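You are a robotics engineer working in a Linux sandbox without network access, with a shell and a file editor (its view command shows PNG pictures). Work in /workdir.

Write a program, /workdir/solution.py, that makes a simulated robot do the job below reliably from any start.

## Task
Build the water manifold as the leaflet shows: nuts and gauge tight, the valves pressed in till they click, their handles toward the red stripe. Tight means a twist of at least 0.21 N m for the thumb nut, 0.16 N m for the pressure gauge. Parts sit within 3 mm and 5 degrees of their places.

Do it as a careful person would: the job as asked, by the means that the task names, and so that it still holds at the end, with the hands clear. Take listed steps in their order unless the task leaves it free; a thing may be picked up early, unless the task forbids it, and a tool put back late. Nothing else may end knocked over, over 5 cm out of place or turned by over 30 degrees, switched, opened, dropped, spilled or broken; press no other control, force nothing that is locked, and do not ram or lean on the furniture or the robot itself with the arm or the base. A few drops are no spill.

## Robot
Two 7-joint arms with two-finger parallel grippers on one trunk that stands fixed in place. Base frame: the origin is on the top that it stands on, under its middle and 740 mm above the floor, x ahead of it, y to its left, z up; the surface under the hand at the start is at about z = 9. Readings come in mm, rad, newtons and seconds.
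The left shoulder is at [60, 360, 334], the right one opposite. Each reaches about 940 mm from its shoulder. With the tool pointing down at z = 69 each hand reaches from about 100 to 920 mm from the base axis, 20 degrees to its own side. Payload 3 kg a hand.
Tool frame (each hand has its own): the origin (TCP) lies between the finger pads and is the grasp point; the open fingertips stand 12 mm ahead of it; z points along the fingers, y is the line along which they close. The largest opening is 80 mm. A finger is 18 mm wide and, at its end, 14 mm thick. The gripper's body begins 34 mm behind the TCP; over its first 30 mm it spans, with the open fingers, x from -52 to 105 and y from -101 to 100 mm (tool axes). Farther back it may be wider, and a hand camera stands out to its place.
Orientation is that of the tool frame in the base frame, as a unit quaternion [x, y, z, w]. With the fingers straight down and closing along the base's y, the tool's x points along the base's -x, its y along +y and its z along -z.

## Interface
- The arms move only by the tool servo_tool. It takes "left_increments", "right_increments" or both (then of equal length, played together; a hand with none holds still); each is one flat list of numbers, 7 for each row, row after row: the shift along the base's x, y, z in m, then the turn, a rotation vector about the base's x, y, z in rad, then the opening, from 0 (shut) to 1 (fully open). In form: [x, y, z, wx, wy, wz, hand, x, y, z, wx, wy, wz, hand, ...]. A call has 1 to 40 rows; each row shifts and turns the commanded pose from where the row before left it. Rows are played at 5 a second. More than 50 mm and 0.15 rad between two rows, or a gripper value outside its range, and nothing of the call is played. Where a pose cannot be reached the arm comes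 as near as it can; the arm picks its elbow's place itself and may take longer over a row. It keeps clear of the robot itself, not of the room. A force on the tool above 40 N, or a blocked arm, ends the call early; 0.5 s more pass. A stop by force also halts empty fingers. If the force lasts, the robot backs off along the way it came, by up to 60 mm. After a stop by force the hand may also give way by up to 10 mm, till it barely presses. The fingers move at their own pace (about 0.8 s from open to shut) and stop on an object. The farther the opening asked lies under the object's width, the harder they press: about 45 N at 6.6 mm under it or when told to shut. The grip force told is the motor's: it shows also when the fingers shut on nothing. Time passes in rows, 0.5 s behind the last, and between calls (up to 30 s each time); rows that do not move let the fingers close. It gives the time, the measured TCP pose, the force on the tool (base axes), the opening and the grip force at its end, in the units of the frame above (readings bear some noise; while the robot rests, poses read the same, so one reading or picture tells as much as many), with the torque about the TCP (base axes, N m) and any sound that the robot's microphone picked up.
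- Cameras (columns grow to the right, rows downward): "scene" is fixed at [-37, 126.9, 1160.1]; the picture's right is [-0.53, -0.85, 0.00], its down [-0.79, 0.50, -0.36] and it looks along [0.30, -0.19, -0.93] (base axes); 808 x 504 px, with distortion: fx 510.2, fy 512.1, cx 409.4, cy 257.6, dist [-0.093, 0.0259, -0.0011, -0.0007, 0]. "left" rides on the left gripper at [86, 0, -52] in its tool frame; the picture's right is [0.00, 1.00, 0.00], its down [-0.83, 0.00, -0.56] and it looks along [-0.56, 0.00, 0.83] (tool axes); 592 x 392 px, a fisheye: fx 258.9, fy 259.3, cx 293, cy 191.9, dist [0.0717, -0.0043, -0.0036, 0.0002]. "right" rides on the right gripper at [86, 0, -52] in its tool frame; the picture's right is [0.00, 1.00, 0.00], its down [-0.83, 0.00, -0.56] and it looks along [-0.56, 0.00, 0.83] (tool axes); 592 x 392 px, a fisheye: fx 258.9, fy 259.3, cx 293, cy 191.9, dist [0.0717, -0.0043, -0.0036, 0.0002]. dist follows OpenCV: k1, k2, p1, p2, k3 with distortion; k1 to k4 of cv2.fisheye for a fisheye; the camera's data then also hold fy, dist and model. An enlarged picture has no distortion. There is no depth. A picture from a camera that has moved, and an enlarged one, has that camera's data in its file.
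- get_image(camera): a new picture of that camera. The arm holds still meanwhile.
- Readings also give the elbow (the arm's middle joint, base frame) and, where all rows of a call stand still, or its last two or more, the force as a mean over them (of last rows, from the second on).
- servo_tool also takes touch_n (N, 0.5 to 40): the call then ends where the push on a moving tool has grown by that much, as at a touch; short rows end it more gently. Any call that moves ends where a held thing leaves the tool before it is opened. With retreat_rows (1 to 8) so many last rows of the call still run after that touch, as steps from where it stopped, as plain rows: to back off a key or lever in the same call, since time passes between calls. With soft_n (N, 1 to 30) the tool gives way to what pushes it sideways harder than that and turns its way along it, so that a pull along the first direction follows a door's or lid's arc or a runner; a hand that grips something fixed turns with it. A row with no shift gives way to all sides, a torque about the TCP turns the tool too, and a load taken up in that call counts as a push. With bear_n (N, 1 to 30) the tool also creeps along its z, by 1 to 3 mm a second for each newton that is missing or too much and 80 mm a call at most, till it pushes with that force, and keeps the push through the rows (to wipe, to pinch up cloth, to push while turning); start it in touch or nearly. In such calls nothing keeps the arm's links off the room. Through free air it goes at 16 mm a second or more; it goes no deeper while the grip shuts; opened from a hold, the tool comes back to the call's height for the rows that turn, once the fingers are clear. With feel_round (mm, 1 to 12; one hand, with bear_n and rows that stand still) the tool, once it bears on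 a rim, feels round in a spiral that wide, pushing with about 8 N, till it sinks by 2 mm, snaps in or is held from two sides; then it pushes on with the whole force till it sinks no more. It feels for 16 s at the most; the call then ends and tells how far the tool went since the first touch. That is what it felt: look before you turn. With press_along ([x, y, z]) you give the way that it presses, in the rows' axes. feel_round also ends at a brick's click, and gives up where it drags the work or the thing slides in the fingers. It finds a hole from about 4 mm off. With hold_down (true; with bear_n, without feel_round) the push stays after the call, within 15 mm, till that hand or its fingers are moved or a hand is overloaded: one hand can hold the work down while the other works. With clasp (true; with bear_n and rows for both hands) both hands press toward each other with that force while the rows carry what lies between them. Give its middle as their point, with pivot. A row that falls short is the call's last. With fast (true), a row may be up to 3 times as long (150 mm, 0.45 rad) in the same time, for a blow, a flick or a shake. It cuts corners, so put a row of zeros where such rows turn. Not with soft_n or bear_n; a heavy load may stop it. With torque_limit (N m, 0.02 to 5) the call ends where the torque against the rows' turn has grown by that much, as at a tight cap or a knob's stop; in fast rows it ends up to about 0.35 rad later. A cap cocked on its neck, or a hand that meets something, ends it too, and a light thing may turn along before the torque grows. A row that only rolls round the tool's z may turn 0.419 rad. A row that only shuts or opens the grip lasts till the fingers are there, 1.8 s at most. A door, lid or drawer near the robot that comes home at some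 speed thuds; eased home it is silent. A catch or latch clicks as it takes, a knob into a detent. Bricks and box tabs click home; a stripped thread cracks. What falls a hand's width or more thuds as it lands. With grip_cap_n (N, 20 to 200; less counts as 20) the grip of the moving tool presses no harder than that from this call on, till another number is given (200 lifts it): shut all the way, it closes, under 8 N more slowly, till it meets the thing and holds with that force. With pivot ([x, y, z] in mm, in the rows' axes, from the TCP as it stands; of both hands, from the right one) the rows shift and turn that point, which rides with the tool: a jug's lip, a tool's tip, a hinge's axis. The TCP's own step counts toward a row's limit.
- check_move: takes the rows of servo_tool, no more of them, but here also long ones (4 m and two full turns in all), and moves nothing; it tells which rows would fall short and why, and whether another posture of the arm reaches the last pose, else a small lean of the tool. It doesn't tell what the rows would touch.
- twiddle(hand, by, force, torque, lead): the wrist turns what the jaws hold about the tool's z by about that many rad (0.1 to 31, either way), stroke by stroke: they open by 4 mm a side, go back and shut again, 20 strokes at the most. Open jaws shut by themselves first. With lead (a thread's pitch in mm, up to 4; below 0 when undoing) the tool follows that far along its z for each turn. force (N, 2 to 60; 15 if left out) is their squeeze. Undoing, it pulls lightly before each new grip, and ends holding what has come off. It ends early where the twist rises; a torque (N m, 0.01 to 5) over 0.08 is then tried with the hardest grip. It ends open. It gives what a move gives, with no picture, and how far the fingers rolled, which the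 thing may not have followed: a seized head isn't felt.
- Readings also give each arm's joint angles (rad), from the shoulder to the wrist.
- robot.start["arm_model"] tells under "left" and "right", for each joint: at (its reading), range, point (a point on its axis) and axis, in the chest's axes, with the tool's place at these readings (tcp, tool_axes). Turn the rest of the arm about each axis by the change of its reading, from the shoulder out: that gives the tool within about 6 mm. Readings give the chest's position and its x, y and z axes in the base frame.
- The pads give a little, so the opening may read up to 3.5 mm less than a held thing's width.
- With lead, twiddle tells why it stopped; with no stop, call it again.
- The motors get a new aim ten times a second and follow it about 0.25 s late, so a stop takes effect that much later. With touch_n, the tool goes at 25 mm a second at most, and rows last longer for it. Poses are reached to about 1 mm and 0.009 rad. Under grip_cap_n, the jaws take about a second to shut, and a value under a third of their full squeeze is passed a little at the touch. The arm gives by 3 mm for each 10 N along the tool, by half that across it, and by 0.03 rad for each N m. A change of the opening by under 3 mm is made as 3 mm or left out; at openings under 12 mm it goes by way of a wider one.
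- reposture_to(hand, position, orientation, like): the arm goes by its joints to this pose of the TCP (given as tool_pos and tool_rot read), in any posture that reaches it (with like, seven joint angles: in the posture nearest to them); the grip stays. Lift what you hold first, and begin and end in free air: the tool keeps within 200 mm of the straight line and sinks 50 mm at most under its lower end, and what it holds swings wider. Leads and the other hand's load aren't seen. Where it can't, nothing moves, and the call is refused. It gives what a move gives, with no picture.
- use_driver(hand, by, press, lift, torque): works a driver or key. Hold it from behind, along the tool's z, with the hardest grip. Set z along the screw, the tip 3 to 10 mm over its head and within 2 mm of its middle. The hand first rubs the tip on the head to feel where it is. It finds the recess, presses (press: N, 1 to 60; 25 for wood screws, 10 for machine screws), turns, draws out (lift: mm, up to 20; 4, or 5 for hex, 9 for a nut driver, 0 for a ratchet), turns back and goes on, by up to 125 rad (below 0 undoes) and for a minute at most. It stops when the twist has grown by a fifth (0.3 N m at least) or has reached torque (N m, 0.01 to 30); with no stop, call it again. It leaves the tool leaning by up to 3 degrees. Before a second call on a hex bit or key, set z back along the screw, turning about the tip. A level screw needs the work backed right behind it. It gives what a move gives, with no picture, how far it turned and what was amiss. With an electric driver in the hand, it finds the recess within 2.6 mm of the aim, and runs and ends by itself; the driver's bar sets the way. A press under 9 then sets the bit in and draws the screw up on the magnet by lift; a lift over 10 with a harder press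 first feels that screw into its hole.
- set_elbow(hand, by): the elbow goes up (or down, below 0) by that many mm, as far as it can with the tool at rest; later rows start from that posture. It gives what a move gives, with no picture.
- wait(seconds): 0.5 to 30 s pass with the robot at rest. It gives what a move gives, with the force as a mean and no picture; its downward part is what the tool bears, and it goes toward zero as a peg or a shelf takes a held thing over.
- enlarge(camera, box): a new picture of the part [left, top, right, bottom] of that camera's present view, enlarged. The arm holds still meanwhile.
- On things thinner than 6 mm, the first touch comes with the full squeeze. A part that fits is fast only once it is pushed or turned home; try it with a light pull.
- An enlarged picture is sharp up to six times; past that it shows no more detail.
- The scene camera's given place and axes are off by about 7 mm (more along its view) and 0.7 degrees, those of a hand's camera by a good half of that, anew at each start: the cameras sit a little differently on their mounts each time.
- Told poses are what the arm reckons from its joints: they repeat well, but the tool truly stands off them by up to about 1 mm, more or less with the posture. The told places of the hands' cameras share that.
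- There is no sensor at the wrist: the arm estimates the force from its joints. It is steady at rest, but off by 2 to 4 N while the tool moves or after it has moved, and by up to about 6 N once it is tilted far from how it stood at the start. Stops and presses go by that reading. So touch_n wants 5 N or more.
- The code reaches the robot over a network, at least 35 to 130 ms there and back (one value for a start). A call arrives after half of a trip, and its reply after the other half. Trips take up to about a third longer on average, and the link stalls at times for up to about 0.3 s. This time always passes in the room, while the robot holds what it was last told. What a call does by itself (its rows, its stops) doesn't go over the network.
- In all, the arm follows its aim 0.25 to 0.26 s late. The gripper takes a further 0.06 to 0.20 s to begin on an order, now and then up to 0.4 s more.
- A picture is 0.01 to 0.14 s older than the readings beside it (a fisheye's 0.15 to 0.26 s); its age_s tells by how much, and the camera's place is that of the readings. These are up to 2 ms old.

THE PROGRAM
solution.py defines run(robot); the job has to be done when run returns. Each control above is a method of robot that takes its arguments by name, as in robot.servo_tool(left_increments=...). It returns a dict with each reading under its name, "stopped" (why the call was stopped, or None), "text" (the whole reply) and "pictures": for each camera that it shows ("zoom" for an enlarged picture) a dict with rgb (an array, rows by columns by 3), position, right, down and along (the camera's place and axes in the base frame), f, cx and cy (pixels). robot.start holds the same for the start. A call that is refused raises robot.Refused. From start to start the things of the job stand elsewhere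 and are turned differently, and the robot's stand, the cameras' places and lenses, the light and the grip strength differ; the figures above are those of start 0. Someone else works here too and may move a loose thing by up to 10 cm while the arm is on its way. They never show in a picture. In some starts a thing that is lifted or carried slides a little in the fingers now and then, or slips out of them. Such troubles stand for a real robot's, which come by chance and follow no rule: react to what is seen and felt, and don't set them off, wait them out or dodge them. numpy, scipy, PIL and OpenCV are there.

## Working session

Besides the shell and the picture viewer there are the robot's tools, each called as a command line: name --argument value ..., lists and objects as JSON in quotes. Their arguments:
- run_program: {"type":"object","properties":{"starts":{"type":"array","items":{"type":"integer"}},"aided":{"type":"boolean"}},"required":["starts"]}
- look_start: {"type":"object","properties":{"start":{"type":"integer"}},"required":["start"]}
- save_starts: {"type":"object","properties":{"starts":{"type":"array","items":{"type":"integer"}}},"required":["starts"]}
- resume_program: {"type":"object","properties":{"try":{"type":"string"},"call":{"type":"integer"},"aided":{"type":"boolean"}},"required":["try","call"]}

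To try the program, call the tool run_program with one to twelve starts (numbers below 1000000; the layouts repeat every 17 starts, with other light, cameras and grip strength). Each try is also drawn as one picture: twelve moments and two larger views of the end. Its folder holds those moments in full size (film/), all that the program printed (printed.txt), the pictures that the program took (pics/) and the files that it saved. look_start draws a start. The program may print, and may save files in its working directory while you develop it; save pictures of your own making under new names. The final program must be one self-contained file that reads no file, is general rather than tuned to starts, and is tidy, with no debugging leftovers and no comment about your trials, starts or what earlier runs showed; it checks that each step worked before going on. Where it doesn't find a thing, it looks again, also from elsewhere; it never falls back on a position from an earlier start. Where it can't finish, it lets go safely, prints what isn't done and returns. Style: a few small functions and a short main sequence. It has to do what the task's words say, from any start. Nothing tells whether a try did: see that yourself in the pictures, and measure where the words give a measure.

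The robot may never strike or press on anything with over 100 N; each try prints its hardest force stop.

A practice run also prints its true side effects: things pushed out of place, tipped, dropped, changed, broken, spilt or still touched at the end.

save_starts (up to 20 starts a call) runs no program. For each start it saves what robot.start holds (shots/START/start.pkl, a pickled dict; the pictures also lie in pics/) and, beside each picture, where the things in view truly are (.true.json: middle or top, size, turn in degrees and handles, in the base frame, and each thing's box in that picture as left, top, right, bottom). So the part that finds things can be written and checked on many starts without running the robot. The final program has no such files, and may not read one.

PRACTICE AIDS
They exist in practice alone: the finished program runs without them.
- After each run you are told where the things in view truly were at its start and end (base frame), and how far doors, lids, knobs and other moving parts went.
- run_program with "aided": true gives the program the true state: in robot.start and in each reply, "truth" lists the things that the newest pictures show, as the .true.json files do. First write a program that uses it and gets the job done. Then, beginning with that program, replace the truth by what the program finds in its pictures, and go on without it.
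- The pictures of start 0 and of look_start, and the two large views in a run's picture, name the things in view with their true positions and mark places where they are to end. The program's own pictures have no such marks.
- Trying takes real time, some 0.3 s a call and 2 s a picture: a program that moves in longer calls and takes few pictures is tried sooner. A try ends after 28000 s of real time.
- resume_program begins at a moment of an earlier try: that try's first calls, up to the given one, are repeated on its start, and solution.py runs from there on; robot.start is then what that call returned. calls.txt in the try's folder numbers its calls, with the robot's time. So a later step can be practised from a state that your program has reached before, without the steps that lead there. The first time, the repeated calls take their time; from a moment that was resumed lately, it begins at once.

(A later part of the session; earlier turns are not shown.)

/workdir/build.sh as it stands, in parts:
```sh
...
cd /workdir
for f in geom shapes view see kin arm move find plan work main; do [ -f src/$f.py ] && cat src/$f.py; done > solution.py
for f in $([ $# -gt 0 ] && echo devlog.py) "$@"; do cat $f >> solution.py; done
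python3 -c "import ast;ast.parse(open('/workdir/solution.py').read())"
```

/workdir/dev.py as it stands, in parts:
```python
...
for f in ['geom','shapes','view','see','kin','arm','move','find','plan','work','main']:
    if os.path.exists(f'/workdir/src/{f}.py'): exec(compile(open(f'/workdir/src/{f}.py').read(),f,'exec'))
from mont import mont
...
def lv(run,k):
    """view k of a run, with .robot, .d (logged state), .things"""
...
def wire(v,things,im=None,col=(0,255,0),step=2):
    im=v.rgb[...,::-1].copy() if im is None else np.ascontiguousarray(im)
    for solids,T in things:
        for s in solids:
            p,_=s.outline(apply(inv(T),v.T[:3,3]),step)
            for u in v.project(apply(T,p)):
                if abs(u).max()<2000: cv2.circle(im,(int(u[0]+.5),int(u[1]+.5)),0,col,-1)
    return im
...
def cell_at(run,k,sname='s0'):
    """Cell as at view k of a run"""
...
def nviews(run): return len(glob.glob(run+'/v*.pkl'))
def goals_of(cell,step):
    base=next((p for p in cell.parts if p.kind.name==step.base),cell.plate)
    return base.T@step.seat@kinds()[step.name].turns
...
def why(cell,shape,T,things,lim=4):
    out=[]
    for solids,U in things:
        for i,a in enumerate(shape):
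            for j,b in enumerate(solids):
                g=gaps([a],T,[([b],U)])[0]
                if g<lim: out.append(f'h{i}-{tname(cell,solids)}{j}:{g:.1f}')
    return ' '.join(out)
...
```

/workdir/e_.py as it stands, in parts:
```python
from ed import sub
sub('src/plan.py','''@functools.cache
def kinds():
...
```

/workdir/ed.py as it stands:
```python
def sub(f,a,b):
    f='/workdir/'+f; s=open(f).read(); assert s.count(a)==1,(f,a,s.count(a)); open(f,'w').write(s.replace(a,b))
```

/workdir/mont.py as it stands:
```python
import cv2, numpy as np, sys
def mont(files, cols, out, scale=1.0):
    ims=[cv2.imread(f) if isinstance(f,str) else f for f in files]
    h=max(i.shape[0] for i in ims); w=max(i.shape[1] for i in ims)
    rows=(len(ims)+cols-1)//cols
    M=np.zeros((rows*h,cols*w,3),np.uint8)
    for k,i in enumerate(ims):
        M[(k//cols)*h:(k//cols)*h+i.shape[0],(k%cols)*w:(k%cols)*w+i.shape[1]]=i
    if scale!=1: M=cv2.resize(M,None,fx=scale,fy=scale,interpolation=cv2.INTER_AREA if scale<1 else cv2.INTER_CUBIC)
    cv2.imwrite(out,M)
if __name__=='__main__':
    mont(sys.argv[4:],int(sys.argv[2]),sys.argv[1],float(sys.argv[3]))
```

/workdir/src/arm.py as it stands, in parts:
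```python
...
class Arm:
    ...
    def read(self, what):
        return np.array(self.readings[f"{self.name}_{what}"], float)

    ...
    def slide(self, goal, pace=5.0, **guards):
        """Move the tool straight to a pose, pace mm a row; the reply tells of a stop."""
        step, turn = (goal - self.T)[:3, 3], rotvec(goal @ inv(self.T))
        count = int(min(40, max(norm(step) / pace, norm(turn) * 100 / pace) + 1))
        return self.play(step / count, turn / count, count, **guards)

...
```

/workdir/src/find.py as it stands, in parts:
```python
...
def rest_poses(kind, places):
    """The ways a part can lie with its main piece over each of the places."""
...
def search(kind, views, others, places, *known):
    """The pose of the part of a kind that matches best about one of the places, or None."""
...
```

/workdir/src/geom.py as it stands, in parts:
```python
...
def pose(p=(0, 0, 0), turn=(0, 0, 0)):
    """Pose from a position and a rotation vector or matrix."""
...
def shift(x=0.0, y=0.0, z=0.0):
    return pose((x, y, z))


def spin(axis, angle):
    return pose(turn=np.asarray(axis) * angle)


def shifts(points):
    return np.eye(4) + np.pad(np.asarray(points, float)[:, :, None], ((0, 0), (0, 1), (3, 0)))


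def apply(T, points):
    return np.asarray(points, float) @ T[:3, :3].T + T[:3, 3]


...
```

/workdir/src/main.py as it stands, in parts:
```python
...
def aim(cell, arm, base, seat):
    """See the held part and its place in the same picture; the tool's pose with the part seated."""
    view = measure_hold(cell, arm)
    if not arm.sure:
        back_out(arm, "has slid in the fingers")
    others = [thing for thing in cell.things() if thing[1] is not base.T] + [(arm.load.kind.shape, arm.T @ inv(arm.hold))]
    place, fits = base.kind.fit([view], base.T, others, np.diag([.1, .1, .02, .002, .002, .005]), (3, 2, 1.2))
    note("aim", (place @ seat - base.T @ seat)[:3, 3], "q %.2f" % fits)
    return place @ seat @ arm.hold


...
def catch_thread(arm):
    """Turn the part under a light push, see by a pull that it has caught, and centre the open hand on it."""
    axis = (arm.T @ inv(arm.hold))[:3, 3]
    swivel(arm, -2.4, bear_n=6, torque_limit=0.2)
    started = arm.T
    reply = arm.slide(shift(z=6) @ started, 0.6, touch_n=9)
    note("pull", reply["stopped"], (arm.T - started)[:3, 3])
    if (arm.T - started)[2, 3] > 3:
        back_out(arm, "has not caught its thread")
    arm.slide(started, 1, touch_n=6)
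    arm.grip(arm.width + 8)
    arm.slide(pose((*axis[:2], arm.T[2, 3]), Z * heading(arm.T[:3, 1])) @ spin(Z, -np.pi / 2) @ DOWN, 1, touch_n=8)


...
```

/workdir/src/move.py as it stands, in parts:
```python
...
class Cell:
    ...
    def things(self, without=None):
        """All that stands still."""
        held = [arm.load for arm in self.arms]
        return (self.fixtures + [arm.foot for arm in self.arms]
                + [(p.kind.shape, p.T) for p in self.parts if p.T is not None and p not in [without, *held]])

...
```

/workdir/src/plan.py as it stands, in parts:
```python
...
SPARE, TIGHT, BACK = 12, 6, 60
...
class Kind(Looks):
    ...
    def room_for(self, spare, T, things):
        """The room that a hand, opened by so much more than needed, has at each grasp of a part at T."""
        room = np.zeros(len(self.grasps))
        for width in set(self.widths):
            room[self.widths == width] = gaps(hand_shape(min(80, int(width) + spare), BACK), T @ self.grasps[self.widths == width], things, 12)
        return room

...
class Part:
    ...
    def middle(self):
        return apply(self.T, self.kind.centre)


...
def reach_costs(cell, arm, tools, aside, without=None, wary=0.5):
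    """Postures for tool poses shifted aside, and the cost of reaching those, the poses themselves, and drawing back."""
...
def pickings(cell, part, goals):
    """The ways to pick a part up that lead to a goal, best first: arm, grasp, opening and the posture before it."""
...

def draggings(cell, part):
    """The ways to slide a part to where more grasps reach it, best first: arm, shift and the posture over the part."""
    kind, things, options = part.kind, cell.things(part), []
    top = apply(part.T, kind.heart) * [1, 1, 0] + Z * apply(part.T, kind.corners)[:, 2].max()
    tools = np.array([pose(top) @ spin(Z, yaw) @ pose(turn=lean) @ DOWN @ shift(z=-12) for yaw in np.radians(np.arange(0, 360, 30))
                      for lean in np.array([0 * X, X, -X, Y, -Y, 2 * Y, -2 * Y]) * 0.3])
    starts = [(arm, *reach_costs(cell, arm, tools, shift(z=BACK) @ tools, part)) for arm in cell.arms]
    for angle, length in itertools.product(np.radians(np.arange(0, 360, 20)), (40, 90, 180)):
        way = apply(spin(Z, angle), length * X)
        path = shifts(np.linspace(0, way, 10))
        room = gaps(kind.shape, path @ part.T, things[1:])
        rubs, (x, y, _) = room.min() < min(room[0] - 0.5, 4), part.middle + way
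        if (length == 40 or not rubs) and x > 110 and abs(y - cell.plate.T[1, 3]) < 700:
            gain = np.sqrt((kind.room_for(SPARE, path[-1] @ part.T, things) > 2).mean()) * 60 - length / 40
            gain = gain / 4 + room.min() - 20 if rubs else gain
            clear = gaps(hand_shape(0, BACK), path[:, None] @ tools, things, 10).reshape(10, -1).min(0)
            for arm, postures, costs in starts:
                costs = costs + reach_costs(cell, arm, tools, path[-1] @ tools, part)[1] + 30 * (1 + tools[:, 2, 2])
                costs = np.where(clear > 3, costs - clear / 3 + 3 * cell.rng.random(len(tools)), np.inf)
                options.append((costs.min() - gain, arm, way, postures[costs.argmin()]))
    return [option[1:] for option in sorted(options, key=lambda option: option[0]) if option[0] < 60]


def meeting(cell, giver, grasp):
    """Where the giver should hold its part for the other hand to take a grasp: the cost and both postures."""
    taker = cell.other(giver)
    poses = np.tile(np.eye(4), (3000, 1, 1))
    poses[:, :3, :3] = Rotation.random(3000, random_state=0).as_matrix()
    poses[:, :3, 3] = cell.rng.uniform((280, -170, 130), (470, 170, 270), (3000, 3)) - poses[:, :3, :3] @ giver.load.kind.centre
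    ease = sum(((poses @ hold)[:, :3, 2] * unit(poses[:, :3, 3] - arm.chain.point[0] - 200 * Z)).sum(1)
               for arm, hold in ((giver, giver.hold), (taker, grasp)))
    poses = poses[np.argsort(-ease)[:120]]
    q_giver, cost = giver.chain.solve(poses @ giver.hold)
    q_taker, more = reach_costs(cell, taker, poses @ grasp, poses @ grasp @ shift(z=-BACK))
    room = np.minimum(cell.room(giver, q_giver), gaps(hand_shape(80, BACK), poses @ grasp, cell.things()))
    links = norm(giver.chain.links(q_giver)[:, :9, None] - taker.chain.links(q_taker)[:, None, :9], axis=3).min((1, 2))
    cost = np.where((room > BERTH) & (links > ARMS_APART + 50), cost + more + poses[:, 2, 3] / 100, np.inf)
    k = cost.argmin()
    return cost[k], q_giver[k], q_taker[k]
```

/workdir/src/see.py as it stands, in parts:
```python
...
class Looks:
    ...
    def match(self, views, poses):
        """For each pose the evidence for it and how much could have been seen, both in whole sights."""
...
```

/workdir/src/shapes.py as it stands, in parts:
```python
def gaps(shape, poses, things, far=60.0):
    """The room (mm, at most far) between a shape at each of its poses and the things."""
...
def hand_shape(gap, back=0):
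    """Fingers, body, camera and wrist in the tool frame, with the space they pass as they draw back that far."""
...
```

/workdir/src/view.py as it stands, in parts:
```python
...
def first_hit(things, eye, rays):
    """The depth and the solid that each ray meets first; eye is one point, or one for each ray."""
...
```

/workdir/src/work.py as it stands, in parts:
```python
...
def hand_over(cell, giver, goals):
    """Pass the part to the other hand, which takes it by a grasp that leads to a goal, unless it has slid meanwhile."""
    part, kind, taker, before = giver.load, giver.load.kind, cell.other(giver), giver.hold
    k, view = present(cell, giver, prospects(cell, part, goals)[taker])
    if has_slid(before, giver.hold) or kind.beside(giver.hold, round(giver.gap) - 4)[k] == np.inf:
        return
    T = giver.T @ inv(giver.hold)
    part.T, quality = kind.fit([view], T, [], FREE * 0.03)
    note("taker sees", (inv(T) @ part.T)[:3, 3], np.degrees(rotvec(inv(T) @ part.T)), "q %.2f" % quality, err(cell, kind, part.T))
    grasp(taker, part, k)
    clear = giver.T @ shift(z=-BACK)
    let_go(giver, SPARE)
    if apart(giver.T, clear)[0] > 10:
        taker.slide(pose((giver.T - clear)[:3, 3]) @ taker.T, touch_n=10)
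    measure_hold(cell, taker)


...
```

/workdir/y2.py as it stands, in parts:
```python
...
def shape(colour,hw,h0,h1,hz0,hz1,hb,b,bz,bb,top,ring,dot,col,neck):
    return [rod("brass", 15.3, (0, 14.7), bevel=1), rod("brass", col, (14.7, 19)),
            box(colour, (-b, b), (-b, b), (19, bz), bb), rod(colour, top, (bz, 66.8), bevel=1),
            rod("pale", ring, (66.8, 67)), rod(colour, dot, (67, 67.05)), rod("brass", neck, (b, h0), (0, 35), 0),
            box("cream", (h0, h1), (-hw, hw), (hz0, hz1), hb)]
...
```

```bash
cd /workdir && cat src/view.py src/see.py src/find.py
```

```text
# ---------------------------------------------------------------- pictures

TONES = {"red": (162, 52, 47), "blue": (57, 92, 137), "brass": (182, 142, 57), "pale": (207, 200, 192),
         "dark": (67, 65, 64), "brown": (132, 102, 72), "bore": (32, 32, 34), "print": (200, 195, 188),
         "cream": (207, 200, 192), "grey": (142, 142, 138), "wood": (202, 177, 132), "steel": (150, 130, 100)}


class View:
    """One picture with the pose of its camera."""

    def __init__(self, picture, mount=np.eye(4)):
        axes = np.array([picture["right"], picture["down"], picture["along"]]).T
        self.told = pose(picture["position"], Rotation.from_matrix(axes).as_matrix())
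        self.T = self.told @ mount
        self.rgb = picture["rgb"]
        self.soft = cv2.GaussianBlur(self.rgb.astype(np.float32), (0, 0), 0.8) + 12
        self.f = np.array([picture["f"], picture.get("fy", picture["f"])])
        self.centre = np.array([picture["cx"], picture["cy"]])
        self.dist = picture["dist"] if picture.get("model") == "fisheye" else None

    def bend(self, angle):
        """Image radius, in focal lengths, of a ray this far off the axis."""
        if self.dist is None:
            return np.tan(np.minimum(angle, 1.5))
        return angle * np.polyval([*self.dist[::-1], 1], np.minimum(angle, 1.5) ** 2)

    def project(self, points, camera=None):
        p = apply(inv(self.T if camera is None else camera), points)
        r = np.hypot(p[..., 0], p[..., 1]) + 1e-9
        return self.centre + self.f * p[..., :2] * (self.bend(np.arctan2(r, p[..., 2])) / r)[..., None]

    def rays(self, pixels):
        q = (np.asarray(pixels, float) - self.centre) / self.f
        angles = np.linspace(0, 1.5, 1500)
        angle = np.interp(norm(q, axis=-1), self.bend(angles), angles)[..., None]
        return np.concatenate([unit(q) * np.sin(angle), np.cos(angle)], -1) @ self.T[:3, :3].T

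    def inside(self, pixels, margin=2):
        return ((pixels > margin) & (pixels < np.array(self.rgb.shape[1::-1]) - margin - 1)).all(-1)

    def sample(self, image, pixels):
        return cv2.remap(image, pixels.astype(np.float32), None, cv2.INTER_LINEAR, borderMode=cv2.BORDER_REPLICATE)


def first_hit(things, eye, rays):
    """The depth and the solid that each ray meets first; eye is one point, or one for each ray."""
    depth, met = np.full(len(rays), np.inf), np.full(len(rays), None)
    for solids, T in things:
        origins, ways = np.broadcast_arrays(apply(inv(T), eye), rays @ T[:3, :3])
        for solid in solids:
            towards = solid.centre - origins
            i = np.flatnonzero((towards ** 2).sum(1) - (towards * ways).sum(1) ** 2 < solid.radius ** 2)
            if len(i):
                entry = solid.entry(origins[i], ways[i])
                nearer = entry < depth[i]
                depth[i[nearer]], met[i[nearer]] = entry[nearer], solid
    return depth, met


def visible_outline(view, shape, T, others, step):
    """Outline points that nothing hides, their outward directions, and how the colour changes there (nan: unknown)."""
    eye, things = view.T[:3, 3], [(shape, T), *others]
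    rims = [(solid, *solid.outline(apply(inv(T), eye), step)) for solid in shape if solid.colour != "steel"]
    points, out = (np.vstack([rim[k] for rim in rims]) for k in (1, 2))
    owner, depth = np.concatenate([[rim[0]] * len(rim[1]) for rim in rims]), norm(apply(T, points) - eye, axis=1)
    (near, on), (next_to, beside) = (first_hit(things, eye, unit(apply(T, points + side * out) - eye)) for side in (-0.2, 1))
    own, shown, other = (np.array([solid and solid.colour or "" for solid in solids]) for solids in (owner, on, beside))
    keep = (view.inside(view.project(apply(T, points)), 4) & ((on == owner) | (near > depth - 1) & (shown == own))
            & (next_to > depth + np.where(other == "", 25, -8)) & (own != other))
    change = np.subtract(*(np.log([TONES.get(c, (np.nan,) * 3) for c in colours[keep]]).reshape(-1, 3) for colours in (own, other)))
    return points[keep], out[keep], unit(change - 0.7 * change.mean(1, keepdims=True))


def find_edges(view, shape, T, others, reach, step):
    """For each outline point the nearby place in the picture where its colour ends."""
    points, out, change = visible_outline(view, shape, T, others, step)
    if not len(points):
        return points, np.zeros((0, 2)), np.zeros((0, 2)), np.zeros(0)
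    pixels = view.project(apply(T, points))
    per_mm = view.project(apply(T, points + out)) - pixels
    scale = norm(per_mm, axis=1)
    n = int(np.clip(reach * np.median(scale), 3, 40)) + 3
    offsets = np.arange(-n, n + 1)
    lines = view.sample(view.soft, pixels[:, None] + offsets[None, :, None] * unit(per_mm)[:, None])
    slopes = np.gradient(np.log(lines), axis=1)
    fall = np.where(np.isnan(change[:, :1]), norm(slopes - 0.7 * slopes.mean(2, keepdims=True), axis=2),
                    -np.einsum("ijk,ik->ij", slopes, change))
    best = (fall * (1 - 0.5 * (offsets / n) ** 2))[:, 3:-3].argmax(1) + 3
    rows, about = np.arange(len(best))[:, None], best[:, None] + np.arange(-3, 4)
    steps = np.abs(np.diff(lines[rows, about], axis=1)).sum(2) ** 2 + 1e-6
    place = offsets[best] + steps @ np.arange(-2.5, 3) / steps.sum(1)
    a, b, c = fall[rows, about[:, 2:5]].T
    weight = np.clip((b - 0.006) / 0.02, 0, 1) * (b >= np.maximum(a, c))
    return points, pixels + place[:, None] * unit(per_mm), per_mm / scale[:, None] ** 2, weight


def misfit(view, edges, T, camera=None):
    """How far (mm) each outline point lies from the edge that was found for it."""
    points, pixels, normal, _ = edges
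    return ((view.project(apply(T, points), camera) - pixels) * normal).sum(1)


# ---------------------------------------------------------------- recognising things

COLOURS = ["red", "blue", "brass", "pale", "cream", "dark", "brown", "bore", "print"]
SHOWS_AS = {"grey": "pale", "steel": "pale", "chrome": "pale"}
SIGHTS = np.array([(math.cos(2.4 * k) * math.sqrt(1 - z * z), math.sin(2.4 * k) * math.sqrt(1 - z * z), z)
                   for k, z in enumerate(np.linspace(1, -1, 160))])


def covered(view, things):
    """For each colour the pixels where the things show it, or show something that is no part of the job."""
    height, width = view.rgb.shape[:2]
    pixels = np.stack(np.meshgrid(np.arange(1, width + 2, 3), np.arange(1, height + 2, 3)), -1)
    met = first_hit(things, view.T[:3, 3], view.rays(pixels).reshape(-1, 3))[1]
    masks = np.zeros((len(met), len(COLOURS)), np.uint8)
    for solid in set(met) - {None}:
        colour = SHOWS_AS.get(solid.colour, solid.colour)
        masks[met == solid] = [colour in (None, "print", c) or (c == "print" and colour != "wood") for c in COLOURS]
    masks = ndimage.maximum_filter(masks.reshape(*pixels.shape[:2], -1), (3, 3, 1))
    return masks.repeat(3, 0).repeat(3, 1)[:height, :width] > 0


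def colour_maps(view):
    """For each colour how much each pixel speaks for it (1) or against it (-1)."""
    red, green, blue = np.moveaxis(np.log(view.soft), 2, 0)
    tones = np.dstack([(red + green + blue) / 3, red - green, green - blue])
    lit = tones[tones[..., 0] > np.median(tones[..., 0]) - 0.3]
    wood = np.median(lit[lit[:, 2] > np.percentile(lit[:, 2], 97) - 0.13], 0)
    light, redness, yellowness = np.moveaxis(tones - wood, 2, 0)
    is_red, is_blue = (redness - 0.3) / 0.15, (-redness - yellowness - 0.55) / 0.15
    plain = np.minimum((-yellowness - 0.085) / 0.04, np.minimum(-is_red, -is_blue))
    maps = dict(red=is_red, blue=is_blue, brass=(yellowness - 0.2) / 0.1, bore=(-light - 0.6) / 0.2,
                pale=np.minimum(plain, (light + 0.5) / 0.1), dark=np.minimum(plain + 0.5, (-light - 0.25) / 0.1),
                brown=np.minimum((redness - light / 3 - 0.1) / 0.05, -plain), print=np.max([plain, is_red, is_blue], 0))
    maps["cream"] = maps["pale"].clip(0, 1) - np.maximum(is_red, is_blue).clip(0, 1)
    in_circle = view.rays(np.stack(np.meshgrid(*map(np.arange, light.shape[::-1])), -1)) @ view.T[:3, 2] > 0.45
    return np.dstack([maps[c] for c in COLOURS]).clip(-1, 1) * in_circle[..., None]


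class Looks:
    """How a shape looks from all sides: points on it with their colours, and a rim of points beside it."""

    def __init__(self, shape, step):
        corners = np.vstack([solid.points for solid in shape])
        self.shape, self.centre = shape, (corners.min(0) + corners.max(0)) / 2
        self.radius = norm(corners - self.centre, axis=1).max()
        main = max(shape, key=lambda solid: solid.hull.volume)
        self.colour, self.heart = SHOWS_AS.get(main.colour, main.colour), main.centre
        self.corners, self.step = corners[ConvexHull(corners).vertices], step

    @functools.cache
    def seen_from(self, k):
        across = unit(np.cross(SIGHTS[k], (0.31, 0.73, 0.61)))
        steps = np.arange(-self.radius - self.step, self.radius + 2 * self.step, self.step)
        grid = self.centre + steps[:, None, None] * across + steps[:, None] * np.cross(SIGHTS[k], across)
        start = grid.reshape(-1, 3) + 2 * self.radius * SIGHTS[k]
        depth, met = first_hit([(self.shape, np.eye(4))], start, np.tile(-SIGHTS[k], (len(start), 1)))
        on = np.isfinite(depth)
        depth = ndimage.minimum_filter(depth.reshape(grid.shape[:2]), 3).ravel().clip(np.where(on, depth, 0))
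        rim = np.isfinite(depth) & ~on
        points = np.vstack([start[i] - depth[i, None] * SIGHTS[k] for i in (on, rim)])
        colours = [solid.colour for solid in met[on]] + [self.colour] * rim.sum()
        trust = np.array([0.2 if solid.colour in ("steel", "chrome") else 1 for solid in met[on]])
        weights = np.append(trust / trust.mean(), [-0.7] * rim.sum())
        return points, np.array([COLOURS.index(SHOWS_AS.get(c, c)) for c in colours]), weights

    def match(self, views, poses):
        """For each pose the evidence for it and how much could have been seen, both in whole sights."""
        evidence, seen = np.zeros((2, len(poses)))
        usual = np.abs(self.seen_from(0)[2]).sum()
        for view in views:
            eyes = np.einsum("ni,nij->nj", view.T[:3, 3] - poses[:, :3, 3], poses[:, :3, :3]) - self.centre
            sights, middles = (eyes @ SIGHTS.T).argmax(1), poses[:, :3, :3] @ self.centre + poses[:, :3, 3]
            worth = np.clip((330 + self.radius ** 2 / 200 - norm((middles - view.T[:3, 3])[:, :2], axis=1)) / 120, 0, 1)
            for k in np.unique(sights[worth > 0]):
                (points, colours, weights), i = self.seen_from(int(k)), (sights == k) & (worth > 0)
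                pixels = view.project(points @ poses[i, :3, :3].swapaxes(1, 2) + poses[i, None, :3, 3])
                column, row = np.moveaxis(np.rint(pixels).astype(int), 2, 0)
                inside = view.inside(pixels, 0)
                values = view.maps[row * inside, column * inside, colours] * inside
                evidence[i] += values @ weights * worth[i] / usual
                seen[i] += (values != 0) @ np.abs(weights) * worth[i] / usual
        return evidence, seen

    def share(self, views, T):
        """The evidence for a pose as a share of what could be seen."""
        evidence, seen = self.match(views, T[None])
        return evidence[0] / max(seen[0], 0.5)

    def distinct(self, views, poses, count):
        """The best matching poses that differ from one another."""
        poses, kept = poses[np.argsort(-self.match(views, poses)[0])], []
        marks = np.array([[*solid.centre, 1] for solid in self.shape] + [[*self.corners[0], 1]] * (len(self.shape) == 1)) @ poses.swapaxes(1, 2)
        while len(poses) and len(kept) < count:
            kept.append(poses[0])
            differs = norm(marks - marks[0], axis=2).max(1) > 8
            poses, marks = poses[differs], marks[differs]
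        return np.array(kept)

    def moved(self, poses, steps):
        """The poses after shifts (mm) and turns (in 1/50 rad) about the shape's middle."""
        result = np.array(poses)
        result[..., :3, :3] = Rotation.from_rotvec(steps[..., 3:] / 50).as_matrix() @ poses[..., :3, :3]
        result[..., :3, 3] += (poses - result)[..., :3, :3] @ self.centre + steps[..., :3]
        return result

    def climb(self, views, poses, slack):
        """Improve the match of each pose by small random steps along a few of its own axes."""
        rng, count = np.random.default_rng(0), len(poses)
        spread = np.repeat([8 + self.radius / 6, min(20, 800 / self.radius)], 3)
        for reach in np.geomspace(1, 0.1, 12):
            steps = rng.normal(size=(count, 24, 6)) * spread * reach * (rng.random((count, 24, 6)) < 0.35)
            steps = (steps.reshape(count, 48, 3) @ poses[:, :3, :3].swapaxes(1, 2)).reshape(-1, 6) @ slack.T
            steps[::24] = 0
            trials = self.moved(np.repeat(poses, 24, 0), steps)
            poses = trials[24 * np.arange(count) + self.match(views, trials)[0].reshape(count, 24).argmax(1)]
        return poses

    def fit(self, views, T, others, slack, reaches=(4, 2, 1.2)):
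        """The pose near T whose outline fits the edges in the pictures, and the share of the outline that does."""
        def misfits(x):
            return np.concatenate([misfit(view, found, self.moved(T, slack @ x)) for view, found in zip(views, edges)])

        x = np.zeros(6)
        for reach in reaches:
            edges = [find_edges(view, self.shape, self.moved(T, slack @ x), others + view.robot, reach, min(self.step / 3, 3))
                     for view in views]
            weights = np.concatenate([found[3] for found in edges])
            if len(weights) < 12:
                return T, 0.0
            x = robust_fit(misfits, x, weights, reach)
        return self.moved(T, slack @ x), float(np.mean(weights * (np.abs(misfits(x)) < reaches[-1] / 2)))


def robust_fit(misfits, x, weights, reach):
    """The small x that makes the weighted misfits least, heeding little those that are far off."""
    for _ in range(3):
        heed = np.sqrt(weights / (1 + (misfits(x) * 3 / reach) ** 2))
        x = least_squares(lambda x: np.concatenate([misfits(x) * heed, 0.1 * x]), x, method="lm", max_nfev=8 * len(x)).x
    return x


def slack_along(T, shares):
    """How freely (0 to 1) a pose may shift along and turn about the axes of T."""
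    return np.kron(np.eye(2), T[:3, :3]) * shares


FREE, LEVEL = np.eye(6), np.diag([1, 1, .004, .002, .002, 1])


# ---------------------------------------------------------------- finding things


def mask_known(views, things):
    """Let the pictures speak only of what the things do not explain."""
    for view in views:
        view.maps = colour_maps(view) * ~covered(view, things + view.robot)


def rest_poses(kind, places):
    """The ways a part can lie with its main piece over each of the places."""
    poses = []
    for up in kind.ups:
        tilt = pose(turn=Rotation.align_vectors([Z], [up])[0].as_matrix())
        middle, lowest = apply(tilt, kind.heart), apply(tilt, kind.corners)[:, 2].min()
        poses += [spin(Z, k * np.pi / 12) @ shift(-middle[0], -middle[1], -lowest) @ tilt for k in range(24)]
    return (np.array([pose(place) for place in places])[:, None] @ poses).reshape(-1, 4, 4)


def best_poses(looks, views, poses, slack):
    """The three best matches that differ, from the given beginnings."""
    return looks.distinct(views, looks.climb(views, looks.distinct(views, poses, 14), slack), 3)


def grid(middle, reach, step):
    xs, ys = (np.arange(-r, r + 1, step) for r in reach)
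    return np.stack(np.broadcast_arrays(xs[:, None], ys, 0), -1) + np.multiply(middle, (1, 1, 0))


def find_fixture(looks, views, middle, reach):
    """The pose of something large that stands about square to the robot."""
    poses = np.array([pose(place, Z * angle) for place in grid(middle, reach, 20).reshape(-1, 3)
                      for angle in np.radians(np.arange(-30, 31, 10))])
    T = best_poses(looks, views, poses, LEVEL)[0]
    return T if looks.share(views, T) > 0.2 else None


def likely_places(colour, views, middle, reach):
    """Places about which the pictures show most of a colour; pale things may have brass on them."""
    points, layers = grid(middle, reach, 4), [COLOURS.index(c) for c in (colour, "brass" if colour == "pale" else colour)]
    votes = np.zeros(points.shape[:2])
    for height in (14, 32, 60):
        total, weight = np.zeros((2, *points.shape[:2]))
        for view in views:
            pixels = view.project(points + Z * height)
            value = view.sample(view.maps[..., layers].max(2), pixels) * view.inside(pixels)
            nearness = (300 / norm(points - view.T[:3, 3], axis=2)) ** 4
            total, weight = total + value * nearness, weight + (value != 0) * nearness
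        shown = ndimage.gaussian_filter(np.maximum(total / (weight + 0.03), 0), 3.3)
        votes = np.maximum(votes, shown - 0.7 * ndimage.gaussian_filter(shown, 10) - height / 1000)
    peaks = (votes == ndimage.maximum_filter(votes, 7)) & (votes > 0.08)
    return points[peaks][np.argsort(-votes[peaks])]


def search(kind, views, others, places, *known):
    """The pose of the part of a kind that matches best about one of the places, or None."""
    def judged(T, slack):
        near = sorted(views, key=lambda view: -kind.match([view], T[None])[0][0])[:3]
        T, quality = kind.fit(near, T, others, slack, (5, 3, 2))
        leaning = slack is FREE or (unit(np.array(kind.ups)) @ T[2, :3]).max() < 0.98
        unlikely = 0.2 * leaning + max(0, abs(gaps(kind.shape, T, others)[0]) - 3) / 25
        return kind.share(views, T) + quality - unlikely, T

    floors = [(solids[:1], T) for solids, T in others if solids is TABLE or solids is BLOCK or solids is PLATE]
    places = places * [1, 1, 0] + 300 * Z
    places[:, 2] -= first_hit(floors, places, np.tile(-Z, (len(places), 1)))[0]
    poses = best_poses(kind, views, np.array([*rest_poses(kind, places), *known]), LEVEL)
    found = [judged(T, LEVEL) for T in poses]
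    if max(score for score, _ in found) < 1.3:
        turns = [pose(turn=R) @ pose(-kind.heart) for R in Rotation.random(500, random_state=2).as_matrix()]
        middles = np.array([pose(apply(poses[0], kind.heart) * [1, 1, 0] + Z * height) for height in (20, 35, 50, 75)])
        found += [judged(T, FREE) for T in best_poses(kind, views, (middles[:, None] @ turns).reshape(-1, 4, 4), FREE)]
        quarters = [pose(kind.heart, R) @ pose(-kind.heart) for R in Rotation.create_group("O").as_matrix()]
        found += [judged(T, FREE) for T in kind.distinct(views, max(found, key=lambda pair: pair[0])[1] @ quarters, 4)]
    score, T = max(found, key=lambda pair: pair[0])
    note("search", kind.name, apply(T, kind.centre), T[2, :3], "score %.2f" % score, err(None, kind, T))
    return T if score > 0.68 else None


def find_plate(cell):
    looks = Looks(PLATE, 14)
    for arm, place in zip([*cell.arms, cell.arms[0]], [(340, 40, 0), (340, -200, 0), (340, 300, 0)]):
        view = cell.look(go_look(cell, [arm], place, 420, (0.1,)))
        mask_known([view], cell.fixtures)
        if (T := find_fixture(looks, [view], (330, 30, 0), (140, 440))) is not None:
            cell.plate = Part(Looks(PLATE, 6), looks.fit([view], T, [], LEVEL, (10, 6, 4))[0])
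            cell.fixtures += [(PLATE, cell.plate.T), (WALLS, cell.plate.T)]
            cell.unseen.pop()
            return
    raise Trouble("the mounting plate is not to be seen")


def calibrate(cell, arm):
    """Learn from pictures of the plate how the hand's camera sits on its mount, and where the plate is."""
    plate, views = cell.plate, []
    for y, distance, lean in ((0, 330, 0.0), (-70, 240, 0.45), (70, 250, 0.5), (-30, 260, 0.25)):
        def unlike_before(tools, ways):
            return 8 * (1 - ways[:, 2]) + sum(2 * np.maximum(0, tools[:, :3, 0] @ view.tool[:3, 0])
                                              + 2 * ways @ unit(view.T[:3, 3] - plate.T[:3, 3]) for view in views)

        with contextlib.suppress(Trouble):
            go_look(cell, [arm], apply(plate.T, (0, y, 30)), distance, (lean, lean + 0.3, lean + 0.55), unlike_before)
            views.append(cell.look(arm, apply(plate.T, list(itertools.product((-92, 92), (-150, 150), (18, 60))))))
    if len(views) < 2:
        raise Trouble(f"the {arm.name} camera cannot be brought to the plate")

    def state(x):
        return pose(x[:3] / 3, x[3:6] / 1500), plate.kind.moved(plate.T, LEVEL @ x[6:])

    def misfits(x):
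        mount, T = state(x)
        return np.concatenate([misfit(view, found, T, view.told @ mount) for view, found in zip(views, edges)])

    x = np.zeros(12)
    for reach in (20, 14, 10, 7, 7, 4, 4, 2, 1.2):
        edges = [find_edges(view, PLATE, state(x)[1], view.robot, reach, 3) for view in views]
        x = robust_fit(misfits, x, np.concatenate([found[3] for found in edges]), reach)
        for view in views:
            view.T = view.told @ state(x)[0]
    note("calib", arm.name, len(views), x[:3] / 3, np.degrees(x[3:6] / 1500), state(x)[1][:3, 3], np.median(np.abs(misfits(x))))
    if np.median(np.abs(misfits(x))) > 0.7:
        raise Trouble(f"the pictures of the {arm.name} camera do not fit the plate")
    arm.mount, plate.T[:] = state(x)


def overview(cell, offset=(0, 0)):
    """Pictures of the whole bench."""
    views = []
    for x, y in ((-110, -450), (170, -450), (170, -150), (-110, -150), (-110, 150), (170, 150), (170, 450), (-110, 450)):
        with contextlib.suppress(Trouble):
            place = apply(cell.plate.T, (x + offset[0], y + offset[1], 0))
            views.append(cell.look(go_look(cell, cell.arms, place, 380, (0.0, 0.3, 0.55), lambda _, ways: 18 * (1 - ways[:, 2]))))
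    return views


def find_parts(cell, views, middle, reach):
    """Seek the parts whose place is not known."""
    mask_known(views, cell.things())
    for part in cell.parts:
        if part.T is None and len(places := likely_places(part.kind.colour, views, middle, reach)[:24]):
            part.T = search(part.kind, views, cell.things(), places)
            for view in views if part.T is not None else []:
                view.maps *= ~covered(view, [(part.kind.shape, part.T)])


def survey(cell):
    """Find the plate, what stands about it, and the parts."""
    persist(cell, find_plate)
    for arm in cell.arms:
        persist(cell, calibrate, arm)
    views = overview(cell)
    mask_known(views, cell.things())
    for shape, step, place, reach in ((BLOCK, 14, (60, -340, 0), (80, 80)), (LEAFLET, 24, (260, 0, 0), (100, 160))):
        looks = Looks(shape, step)
        if (T := find_fixture(looks, views, apply(cell.plate.T, place), reach)) is None:
            raise Trouble("the parts' block or the leaflet is not to be seen")
        cell.fixtures.append((shape, looks.fit(views, T, cell.things(), LEVEL, (10, 5, 3))[0]))
        note("fixture", (inv(cell.plate.T) @ cell.fixtures[-1][1])[:3, 3], np.degrees(rotvec(cell.fixtures[-1][1])))
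    cell.unseen.clear()
    cell.parts = [Part(kinds()[name]) for name, count in COUNTS.items() for _ in range(count)]
    find_parts(cell, views, apply(cell.plate.T, (40, 0, 0)), (340, 720))


COUNTS = {"red bar": 1, "blue bar": 1, "red valve": 3, "blue valve": 3, "strap": 2, "gauge": 1, "nut": 2}
```

```bash
cd /workdir && export OMP_NUM_THREADS=1 OPENBLAS_NUM_THREADS=1 && cat > a_.py <<'E'
from dev import *
import time
run='runs/034_start99'
k=nviews(run)-1
c=cell_at(run,k)
print(c.plate.T[:3,3],c.fixtures[-1][1][:3,3],c.fixtures[-2][1][:3,3])
for p in c.parts:
    if not p.step: print(p.kind.name,None if p.T is None else p.middle, None if p.T is None else p.T[:3,2])
p=max([p for p in c.parts if not p.step and p.T is not None],key=lambda p:p.middle[0])
t=time.time(); print(len(draggings(c,p)),time.time()-t)
print(why(c,p.kind.shape,p.T,c.things(p),40))
v=lv(run,k); cv2.imwrite('/tmp/a.png',wire(v,c.things()[3:]))
E
python3 a_.py
```

```text
[340.18 -89.2   -0.6 ] [606.64 -73.19  -0.13] [ 403.55 -426.19   -0.34]
red valve [ 220.15 -519.7    12.46] [ 0.76  0.65 -0.  ]
red valve [ 418.63 -584.86   12.42] [ 0.82 -0.57 -0.  ]
red valve [ 545.81 -201.43   12.38] [-0.09  1.    0.  ]
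blue valve [ 780.6  -300.57   12.41] [-0.98 -0.2   0.  ]
0 18.24856185913086
h0-TABLE0:4.7 h1-TABLE0:0.0 h2-TABLE0:0.7 h3-TABLE0:1.6 h4-TABLE0:3.1 h5-TABLE0:7.4 h6-TABLE0:8.2 h7-TABLE0:6.4 h0-WALLS0:4.9 h1-WALLS0:18.1 h2-WALLS0:22.7 h6-WALLS0:38.7 h7-WALLS0:29.3 h0-LEAFLET0:22.7 h1-LEAFLET0:19.8 h2-LEAFLET0:21.2 h3-LEAFLET0:26.4 h4-LEAFLET0:29.9 h5-LEAFLET0:34.2 h6-LEAFLET0:16.4 h7-LEAFLET0:9.2
```

View /tmp/a.png

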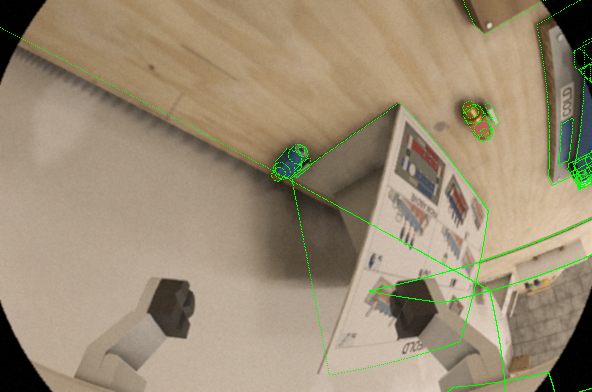

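```bash
cd /workdir && export OMP_NUM_THREADS=1 OPENBLAS_NUM_THREADS=1 && cat > a_.py <<'E'
from ed import sub
s=open('src/plan.py').read()
a=s.index('def draggings'); b=s.index('def meeting')
new='''def touchings(cell, part):
    """The easiest ways to set shut fingertips on top of a part, for each arm: tool poses, the postures over them and the costs."""
    kind, middle = part.kind, apply(part.T, part.kind.heart)
    tops = apply(part.T, kind.heart + np.outer((-9, 0, 9), Z)) * [1, 1, 0] + 300 * Z
    tops[:, 2] -= first_hit([(kind.shape, part.T)], tops, np.tile(-Z, (3, 1)))[0]
    leans = [0 * X] + [lean * apply(spin(Z, k * np.pi / 4), X) for lean in (0.3, 0.6, 0.85) for k in range(8)]
    tools = np.array([pose(top, lean) @ spin(Z, yaw) @ DOWN @ shift(z=-12) for top in tops[tops[:, 2] > 0] for lean in leans
                      for yaw in np.radians(np.arange(0, 360, 30))])
    tools = tools[gaps(hand_shape(0, BACK), tools, cell.things(part), 10) > 3]
    for arm in cell.arms:
        postures, costs = reach_costs(cell, arm, tools, shift(z=BACK) @ tools, part)
        costs += 30 * (1 + tools[:, 2, 2]) + norm((tools @ shift(z=12))[:, :2, 3] - middle[:2], axis=1) / 3
        best = np.argsort(costs)[:min(50, np.isfinite(costs).sum())]
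        if len(best):
            yield arm, tools[best], postures[best], costs[best]


def draggings(cell, part):
    """The ways to slide a part to where more grasps reach it, best first: arm, shift and the posture over the part."""
    kind, things, starts, options = part.kind, cell.things(part), list(touchings(cell, part)), []
    for angle, length in itertools.product(np.radians(np.arange(0, 360, 20)), (40, 90, 180)):
        way = apply(spin(Z, angle), length * X)
        path = shifts(np.linspace(0, way, 10))
        room = gaps(kind.shape, path @ part.T, things[1:])
        rubs, (x, y, _) = room.min() < min(room[0] - 0.5, 4), part.middle + way
        if (length == 40 or not rubs) and x > 110 and abs(y - cell.plate.T[1, 3]) < 700:
            gain = np.sqrt((kind.room_for(SPARE, path[-1] @ part.T, things) > 2).mean()) * 60 - length / 40
            gain = gain / 4 + room.min() - 20 if rubs else gain
            for arm, tools, postures, costs in starts:
                clear = gaps(hand_shape(0, BACK), path[:, None] @ tools, things, 10).reshape(10, -1).min(0)
                costs = costs + reach_costs(cell, arm, tools, path[-1] @ tools, part)[1]
                costs = np.where(clear > 3, costs - clear / 3 + 3 * cell.rng.random(len(tools)), np.inf)
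                options.append((costs.min() - gain, arm, way, postures[costs.argmin()]))
    return [option[1:] for option in sorted(options, key=lambda option: option[0]) if option[0] < 60]


'''
open('src/plan.py','w').write(s[:a]+new+s[b:])
E
python3 a_.py; cat > mc.py <<'E'
"""coverage: a valve lying anywhere -> pick or drag?"""
from dev import *
import time,multiprocessing as mp
def one(job):
    run,seed=job
    c=cell_at(run,nviews(run)-1); rng=np.random.default_rng(seed)
    for a in c.arms: a.load=None
    p=[p for p in c.parts if p.kind.name=='red valve'][-1]; p.step=None
    free=[st for st in STEPS[-3:] if not any(o is not p and o.step and norm(o.T[:3,3]-goals_of(c,st)[0][:3,3])<8 for o in c.parts)]
    goals=goals_of(c,free[0])
    while True:
        pl=np.array([[rng.uniform(-60,c.plate.T[0,3]+470),c.plate.T[1,3]+rng.uniform(-730,730),0]])
        T=rest_poses(p.kind,pl)[rng.integers(72)]
        if 0<gaps(p.kind.shape,T,c.things(p)[1:])[0]<(25 if seed%2 else 100): break
    p.T=T; t=time.time(); out=[]
    for i in range(4):
        n=len(pickings(c,p,goals))
        if n: out.append(f'pick{n}'); break
        d=draggings(c,p)
        if not d: out.append('STUCK '+why(c,p.kind.shape[2:3],p.T,c.things(p)[1:],60)); break
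        out.append('drag%s'%d[0][1][:2].round()); p.T=pose(d[0][1])@p.T
    print(run[9:],seed,pl[0,:2].round(),(pl[0,:2]-c.plate.T[:2,3]).round(),out,'%.0fs'%(time.time()-t),flush=True)
if __name__=='__main__':
    runs=['runs/034_start%d'%s for s in (94,98,101,103,105,107,110,111)]
    with mp.Pool(2) as P: P.map(one,[(runs[i//2%8],i) for i in range(int(sys.argv[1]),int(sys.argv[2]))],1)
E
cat > a_.py <<'E'
from dev import *
import time
run='runs/034_start99'
c=cell_at(run,nviews(run)-1)
p=max([p for p in c.parts if not p.step and p.T is not None],key=lambda p:p.middle[0])
t=time.time(); 
for a,tl,q,co in touchings(c,p): print(a.name,len(tl),co[:5],tl[0,:3,2])
d=draggings(c,p); print(len(d),time.time()-t,[(a.name,w) for a,w,q in d[:5]])
E
python3 a_.py; timeout 500 python3 mc.py 0 80 > /tmp/mc.txt; wc -l /tmp/mc.txt; grep -v "\['pick" /tmp/mc.txt
```

```text
0 7.523135662078857 []
80 /tmp/mc.txt
start94 1 [793. 985.] [453. 674.] ['STUCK h0-WALLS0:10.5 h0-WALLS5:51.3'] 15s
start98 3 [ 725. -205.] [ 434. -315.] ['STUCK h0-WALLS0:31.6 h0-LEAFLET0:35.1'] 10s
start107 11 [765. -13.] [425. 178.] ['STUCK h0-WALLS0:37.1 h0-LEAFLET0:25.4'] 9s
start107 10 [ 772. -618.] [ 432. -427.] ['drag[-90.   0.]', 'pick26'] 21s
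start110 13 [763.  76.] [423. 166.] ['STUCK h0-WALLS0:39.3 h0-LEAFLET0:22.3'] 10s
start98 19 [ -21. -489.] [-311. -599.] ['STUCK h0-FOOT1:19.7'] 3s
start101 21 [793.  98.] [ 453. -112.] ['STUCK h0-WALLS0:9.6 h0-LEAFLET0:23.6'] 7s
start111 31 [791.  22.] [ 451. -289.] ['STUCK h0-WALLS0:16.7 h0-LEAFLET0:58.9'] 12s
start103 39 [207. 425.] [-133.  116.] ['drag[-31.  26.]', 'pick1'] 21s
start107 43 [ 182. -305.] [-158. -114.] ['drag[-45.  78.]', 'pick18'] 22s
start103 55 [793. 120.] [ 453. -189.] ['STUCK h0-WALLS0:14.9 h0-LEAFLET0:53.6'] 8s
start105 57 [ 68. -44.] [-222. -103.] ['drag[ 45. -78.]', 'pick31'] 10s
start103 71 [160. 350.] [-180.   40.] ['STUCK h0-PLATE0:59.2 h0-FOOT0:9.7'] 10s
start105 73 [ 87. 457.] [-204.  397.] ['drag[45. 78.]', 'pick30'] 10s
start110 77 [791. 212.] [451. 302.] ['drag[-138.  116.]', 'pick32'] 15s
```

```bash
cd /workdir && export OMP_NUM_THREADS=1 OPENBLAS_NUM_THREADS=1 && cat > a_.py <<'E'
import mc,dev,multiprocessing as mp
s=open('bak/src_l/plan.py').read(); exec(s[s.index('def draggings'):s.index('def meeting')],dev.__dict__); mc.draggings=dev.draggings
runs=['runs/034_start%d'%s for s in (94,98,101,103,105,107,110,111)]
with mp.Pool(2) as P: P.map(mc.one,[(runs[i//2%8],i) for i in (1,10,39,43,57,71,73,77)],1)
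E
python3 a_.py; cat slips.py | head -30; python3 slips.py 022 024 026 027 029 030 034 2>&1 | tail -35
```

```text
start94 1 [793. 985.] [453. 674.] ['STUCK h0-WALLS0:10.5 h0-WALLS5:51.3'] 23s
start107 10 [ 772. -618.] [ 432. -427.] ['drag[-90.   0.]', 'pick26'] 39s
start103 39 [207. 425.] [-133.  116.] ['drag[-45.  78.]', 'pick11'] 38s
start107 43 [ 182. -305.] [-158. -114.] ['drag[ 16. -89.]', 'pick8'] 31s
start105 57 [ 68. -44.] [-222. -103.] ['drag[ 45. -78.]', 'pick31'] 20s
start105 73 [ 87. 457.] [-204.  397.] ['STUCK h0-FOOT0:13.6 h0-FOOT1:23.4'] 14s
start103 71 [160. 350.] [-180.   40.] ['STUCK h0-PLATE0:59.2 h0-FOOT0:9.7'] 30s
start110 77 [791. 212.] [451. 302.] ['STUCK h0-WALLS0:12.0'] 23s
import glob,re,sys
import numpy as np
n=0
for run in sorted(sum((glob.glob(f'runs/{r}_*') for r in sys.argv[1:]),[])):
    try: L=open(run+'/log.txt').read().split('\n')
    except OSError: continue
    n+=1
    for i,l in enumerate(L):
        if 'TROUBLE' in l and 'slipped out' in l:
            name=re.search('the (.*) has',l)[1]
            nxt=next(x for x in L[i:] if re.match(r'\d',x)); p=np.array(re.search(r'\[([^\]]*)\] F',nxt)[1].split(),float)
            f=next((x for x in L[i:i+60] if '# search '+name in x),None); e=np.array(re.search(r'\[([^\]]*)\]',f)[1].split(),float) if f else p*np.nan
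            j=max(k for k in range(i) if '# pick' in L[k] or 'taker sees' in L[k]); prev=[x for x in L[j:i] if re.match(r'\d',x)]
            print(run[5:8]+run[14:],name,p.round(),'->',e.round(),'d %.0f'%np.linalg.norm((e-p)[:2]),'after',L[j].split()[1],len(prev),prev[-1].split()[3],open(run+'/printed.txt').read().split('\n')[-2][:20])
print(n)
0220 red valve [ 184. -198.   81.] -> [ 219. -172.   12.] d 44 after pick 8 servo_ The manifold is buil
0240 blue bar [208. 161.  54.] -> [205. 162.  23.] d 4 after pick 8 servo_ The manifold is buil
02410 blue bar [375. 449.  75.] -> [373. 456.  23.] d 8 after pick 10 servo_ Not done: blue valve
02410 blue valve [505.  66.  55.] -> [252. -91.  12.] d 298 after pick 10 servo_ Not done: blue valve
02411 blue bar [387. 315. 106.] -> [392. 329.  37.] d 15 after pick 23 servo_ Not done: blue bar, 
02412 red bar [ 469. -231.   79.] -> [ 472. -242.   22.] d 12 after pick 10 servo_ Not done: nut, nut, 
02415 red valve [ 456. -661.   83.] -> [ 471. -635.   12.] d 30 after pick 8 servo_ The manifold is buil
02415 red valve [520.  27. 110.] -> [524. -46.  16.] d 73 after pick 9 servo_ The manifold is buil
0243 blue bar [347. 278. 144.] -> [320. 268.  18.] d 28 after pick 8 servo_ The manifold is buil
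0243 red valve [443.  67. 194.] -> [535. -11.  12.] d 121 after pick 16 enlarg The manifold is buil
0243 red valve [521. -15.  57.] -> [542. -12.  12.] d 22 after pick 8 servo_ The manifold is buil
0245 blue valve [ 168. -132.   72.] -> [ 141. -139.   12.] d 28 after pick 8 servo_ The manifold is buil
02644 gauge [ 525. -264.   83.] -> [ 526. -263.   21.] d 1 after pick 6 servo_ The manifold is buil
02762 gauge [ 572. -105.   76.] -> [ 605. -132.   23.] d 43 after pick 6 servo_ The manifold is buil
02762 blue valve [426.  14. 155.] -> [145. -65.  12.] d 292 after pick 14 enlarg The manifold is buil
02975 red valve [117. -76.  34.] -> [530. -64.  34.] d 413 after pick 4 servo_ The manifold is buil
02980 strap [293. 855.  90.] -> [289. 854.   8.] d 5 after pick 5 servo_ The manifold is buil
02980 blue valve [ 358. -109.  120.] -> [ 232. -168.   12.] d 139 after pick 14 enlarg The manifold is buil
03083 blue valve [ 565. -405.   48.] -> [ 583. -383.   12.] d 29 after pick 5 servo_ The manifold is buil
03084 blue valve [400.  -8. 158.] -> [ 378. -133.   32.] d 128 after pick 9 repost The manifold is buil
03087 blue valve [ 570. -436.  209.] -> [ 724. -454.   12.] d 155 after pick 9 repost The manifold is buil
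03094 red bar [295. 375. 186.] -> [304. 253.  36.] d 122 after taker 11 repost Not done: red bar, s
03096 blue valve [376.  28. 131.] -> [242.  12.  20.] d 135 after pick 9 repost The manifold is buil
034101 blue valve [ 354. -164.  105.] -> [ 416. -164.   32.] d 62 after pick 8 servo_ The manifold is buil
034103 blue valve [533. 172.  90.] -> [520. 131.  18.] d 42 after pick 5 servo_ The manifold is buil
03496 red bar [248. 590. 109.] -> [219. 581.  22.] d 30 after pick 5 servo_ Not done: red bar, s
03498 red valve [118. 140.  82.] -> [105. 111.  16.] d 32 after pick 5 servo_ The manifold is buil
03499 gauge [ 257. -362.   49.] -> [519. 200.  21.] d 620 after pick 5 servo_ Not done: blue valve
03499 blue valve [ 560. -399.  211.] -> [ 781. -299.   12.] d 243 after pick 9 repost Not done: blue valve
84
```

```bash
cd /workdir && export OMP_NUM_THREADS=1 OPENBLAS_NUM_THREADS=1 && (nohup python3 ksim.py 0 > /tmp/ks0.txt 2>&1 &) ; cat > final.py <<'E'
"""src -> solution.py without the dev lines"""
import re,ast
s=''.join(open(f'/workdir/src/{f}.py').read() for f in 'geom shapes view see kin arm move find plan work main'.split())
s='\n'.join(l for l in s.split('\n') if not re.match(r'\s*(note\(|save\(|final\(|cell\.start =)',l))
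for a,b in [('place, fits = base','place, _ = base'),('part.T, quality = kind.fit([view], T, [], FREE','part.T, _ = kind.fit([view], T, [], FREE'),
            ('    reply = arm.slide(shift(z=6)','    arm.slide(shift(z=6)')]:
    assert s.count(a)==1,a; s=s.replace(a,b)
ast.parse(s); assert not re.search(r'\b(note|err|truth)\b',s)
open('/workdir/solution.py','w').write(s); print(len(s.split('\n')),'lines')
E
python3 final.py; python3 -m pyflakes solution.py 2>&1 | head; sleep 560; cat /tmp/ks0.txt
```

```text
1651 lines
python3.13: No module named pyflakes
1 0 153s swings 164 noway 0 ref 0 short 0 []
0 0 198s swings 168 noway 4 ref 0 short 0 ['5:nut h2 ', '7:blue valve h2 ', '12:red valve h2 ']
2 0 128s swings 155 noway 0 ref 0 short 0 ['10:red valve h2 ']
3 0 143s swings 165 noway 0 ref 0 short 1 ['7:blue valve h2 ', '8:blue valve h2 ']
5 0 125s swings 180 noway 1 ref 0 short 1 ['8:blue valve h2 ', "12:red valve h1 ['n its place']"]
4 0 227s swings 148 noway 10 ref 0 short 0 []
```

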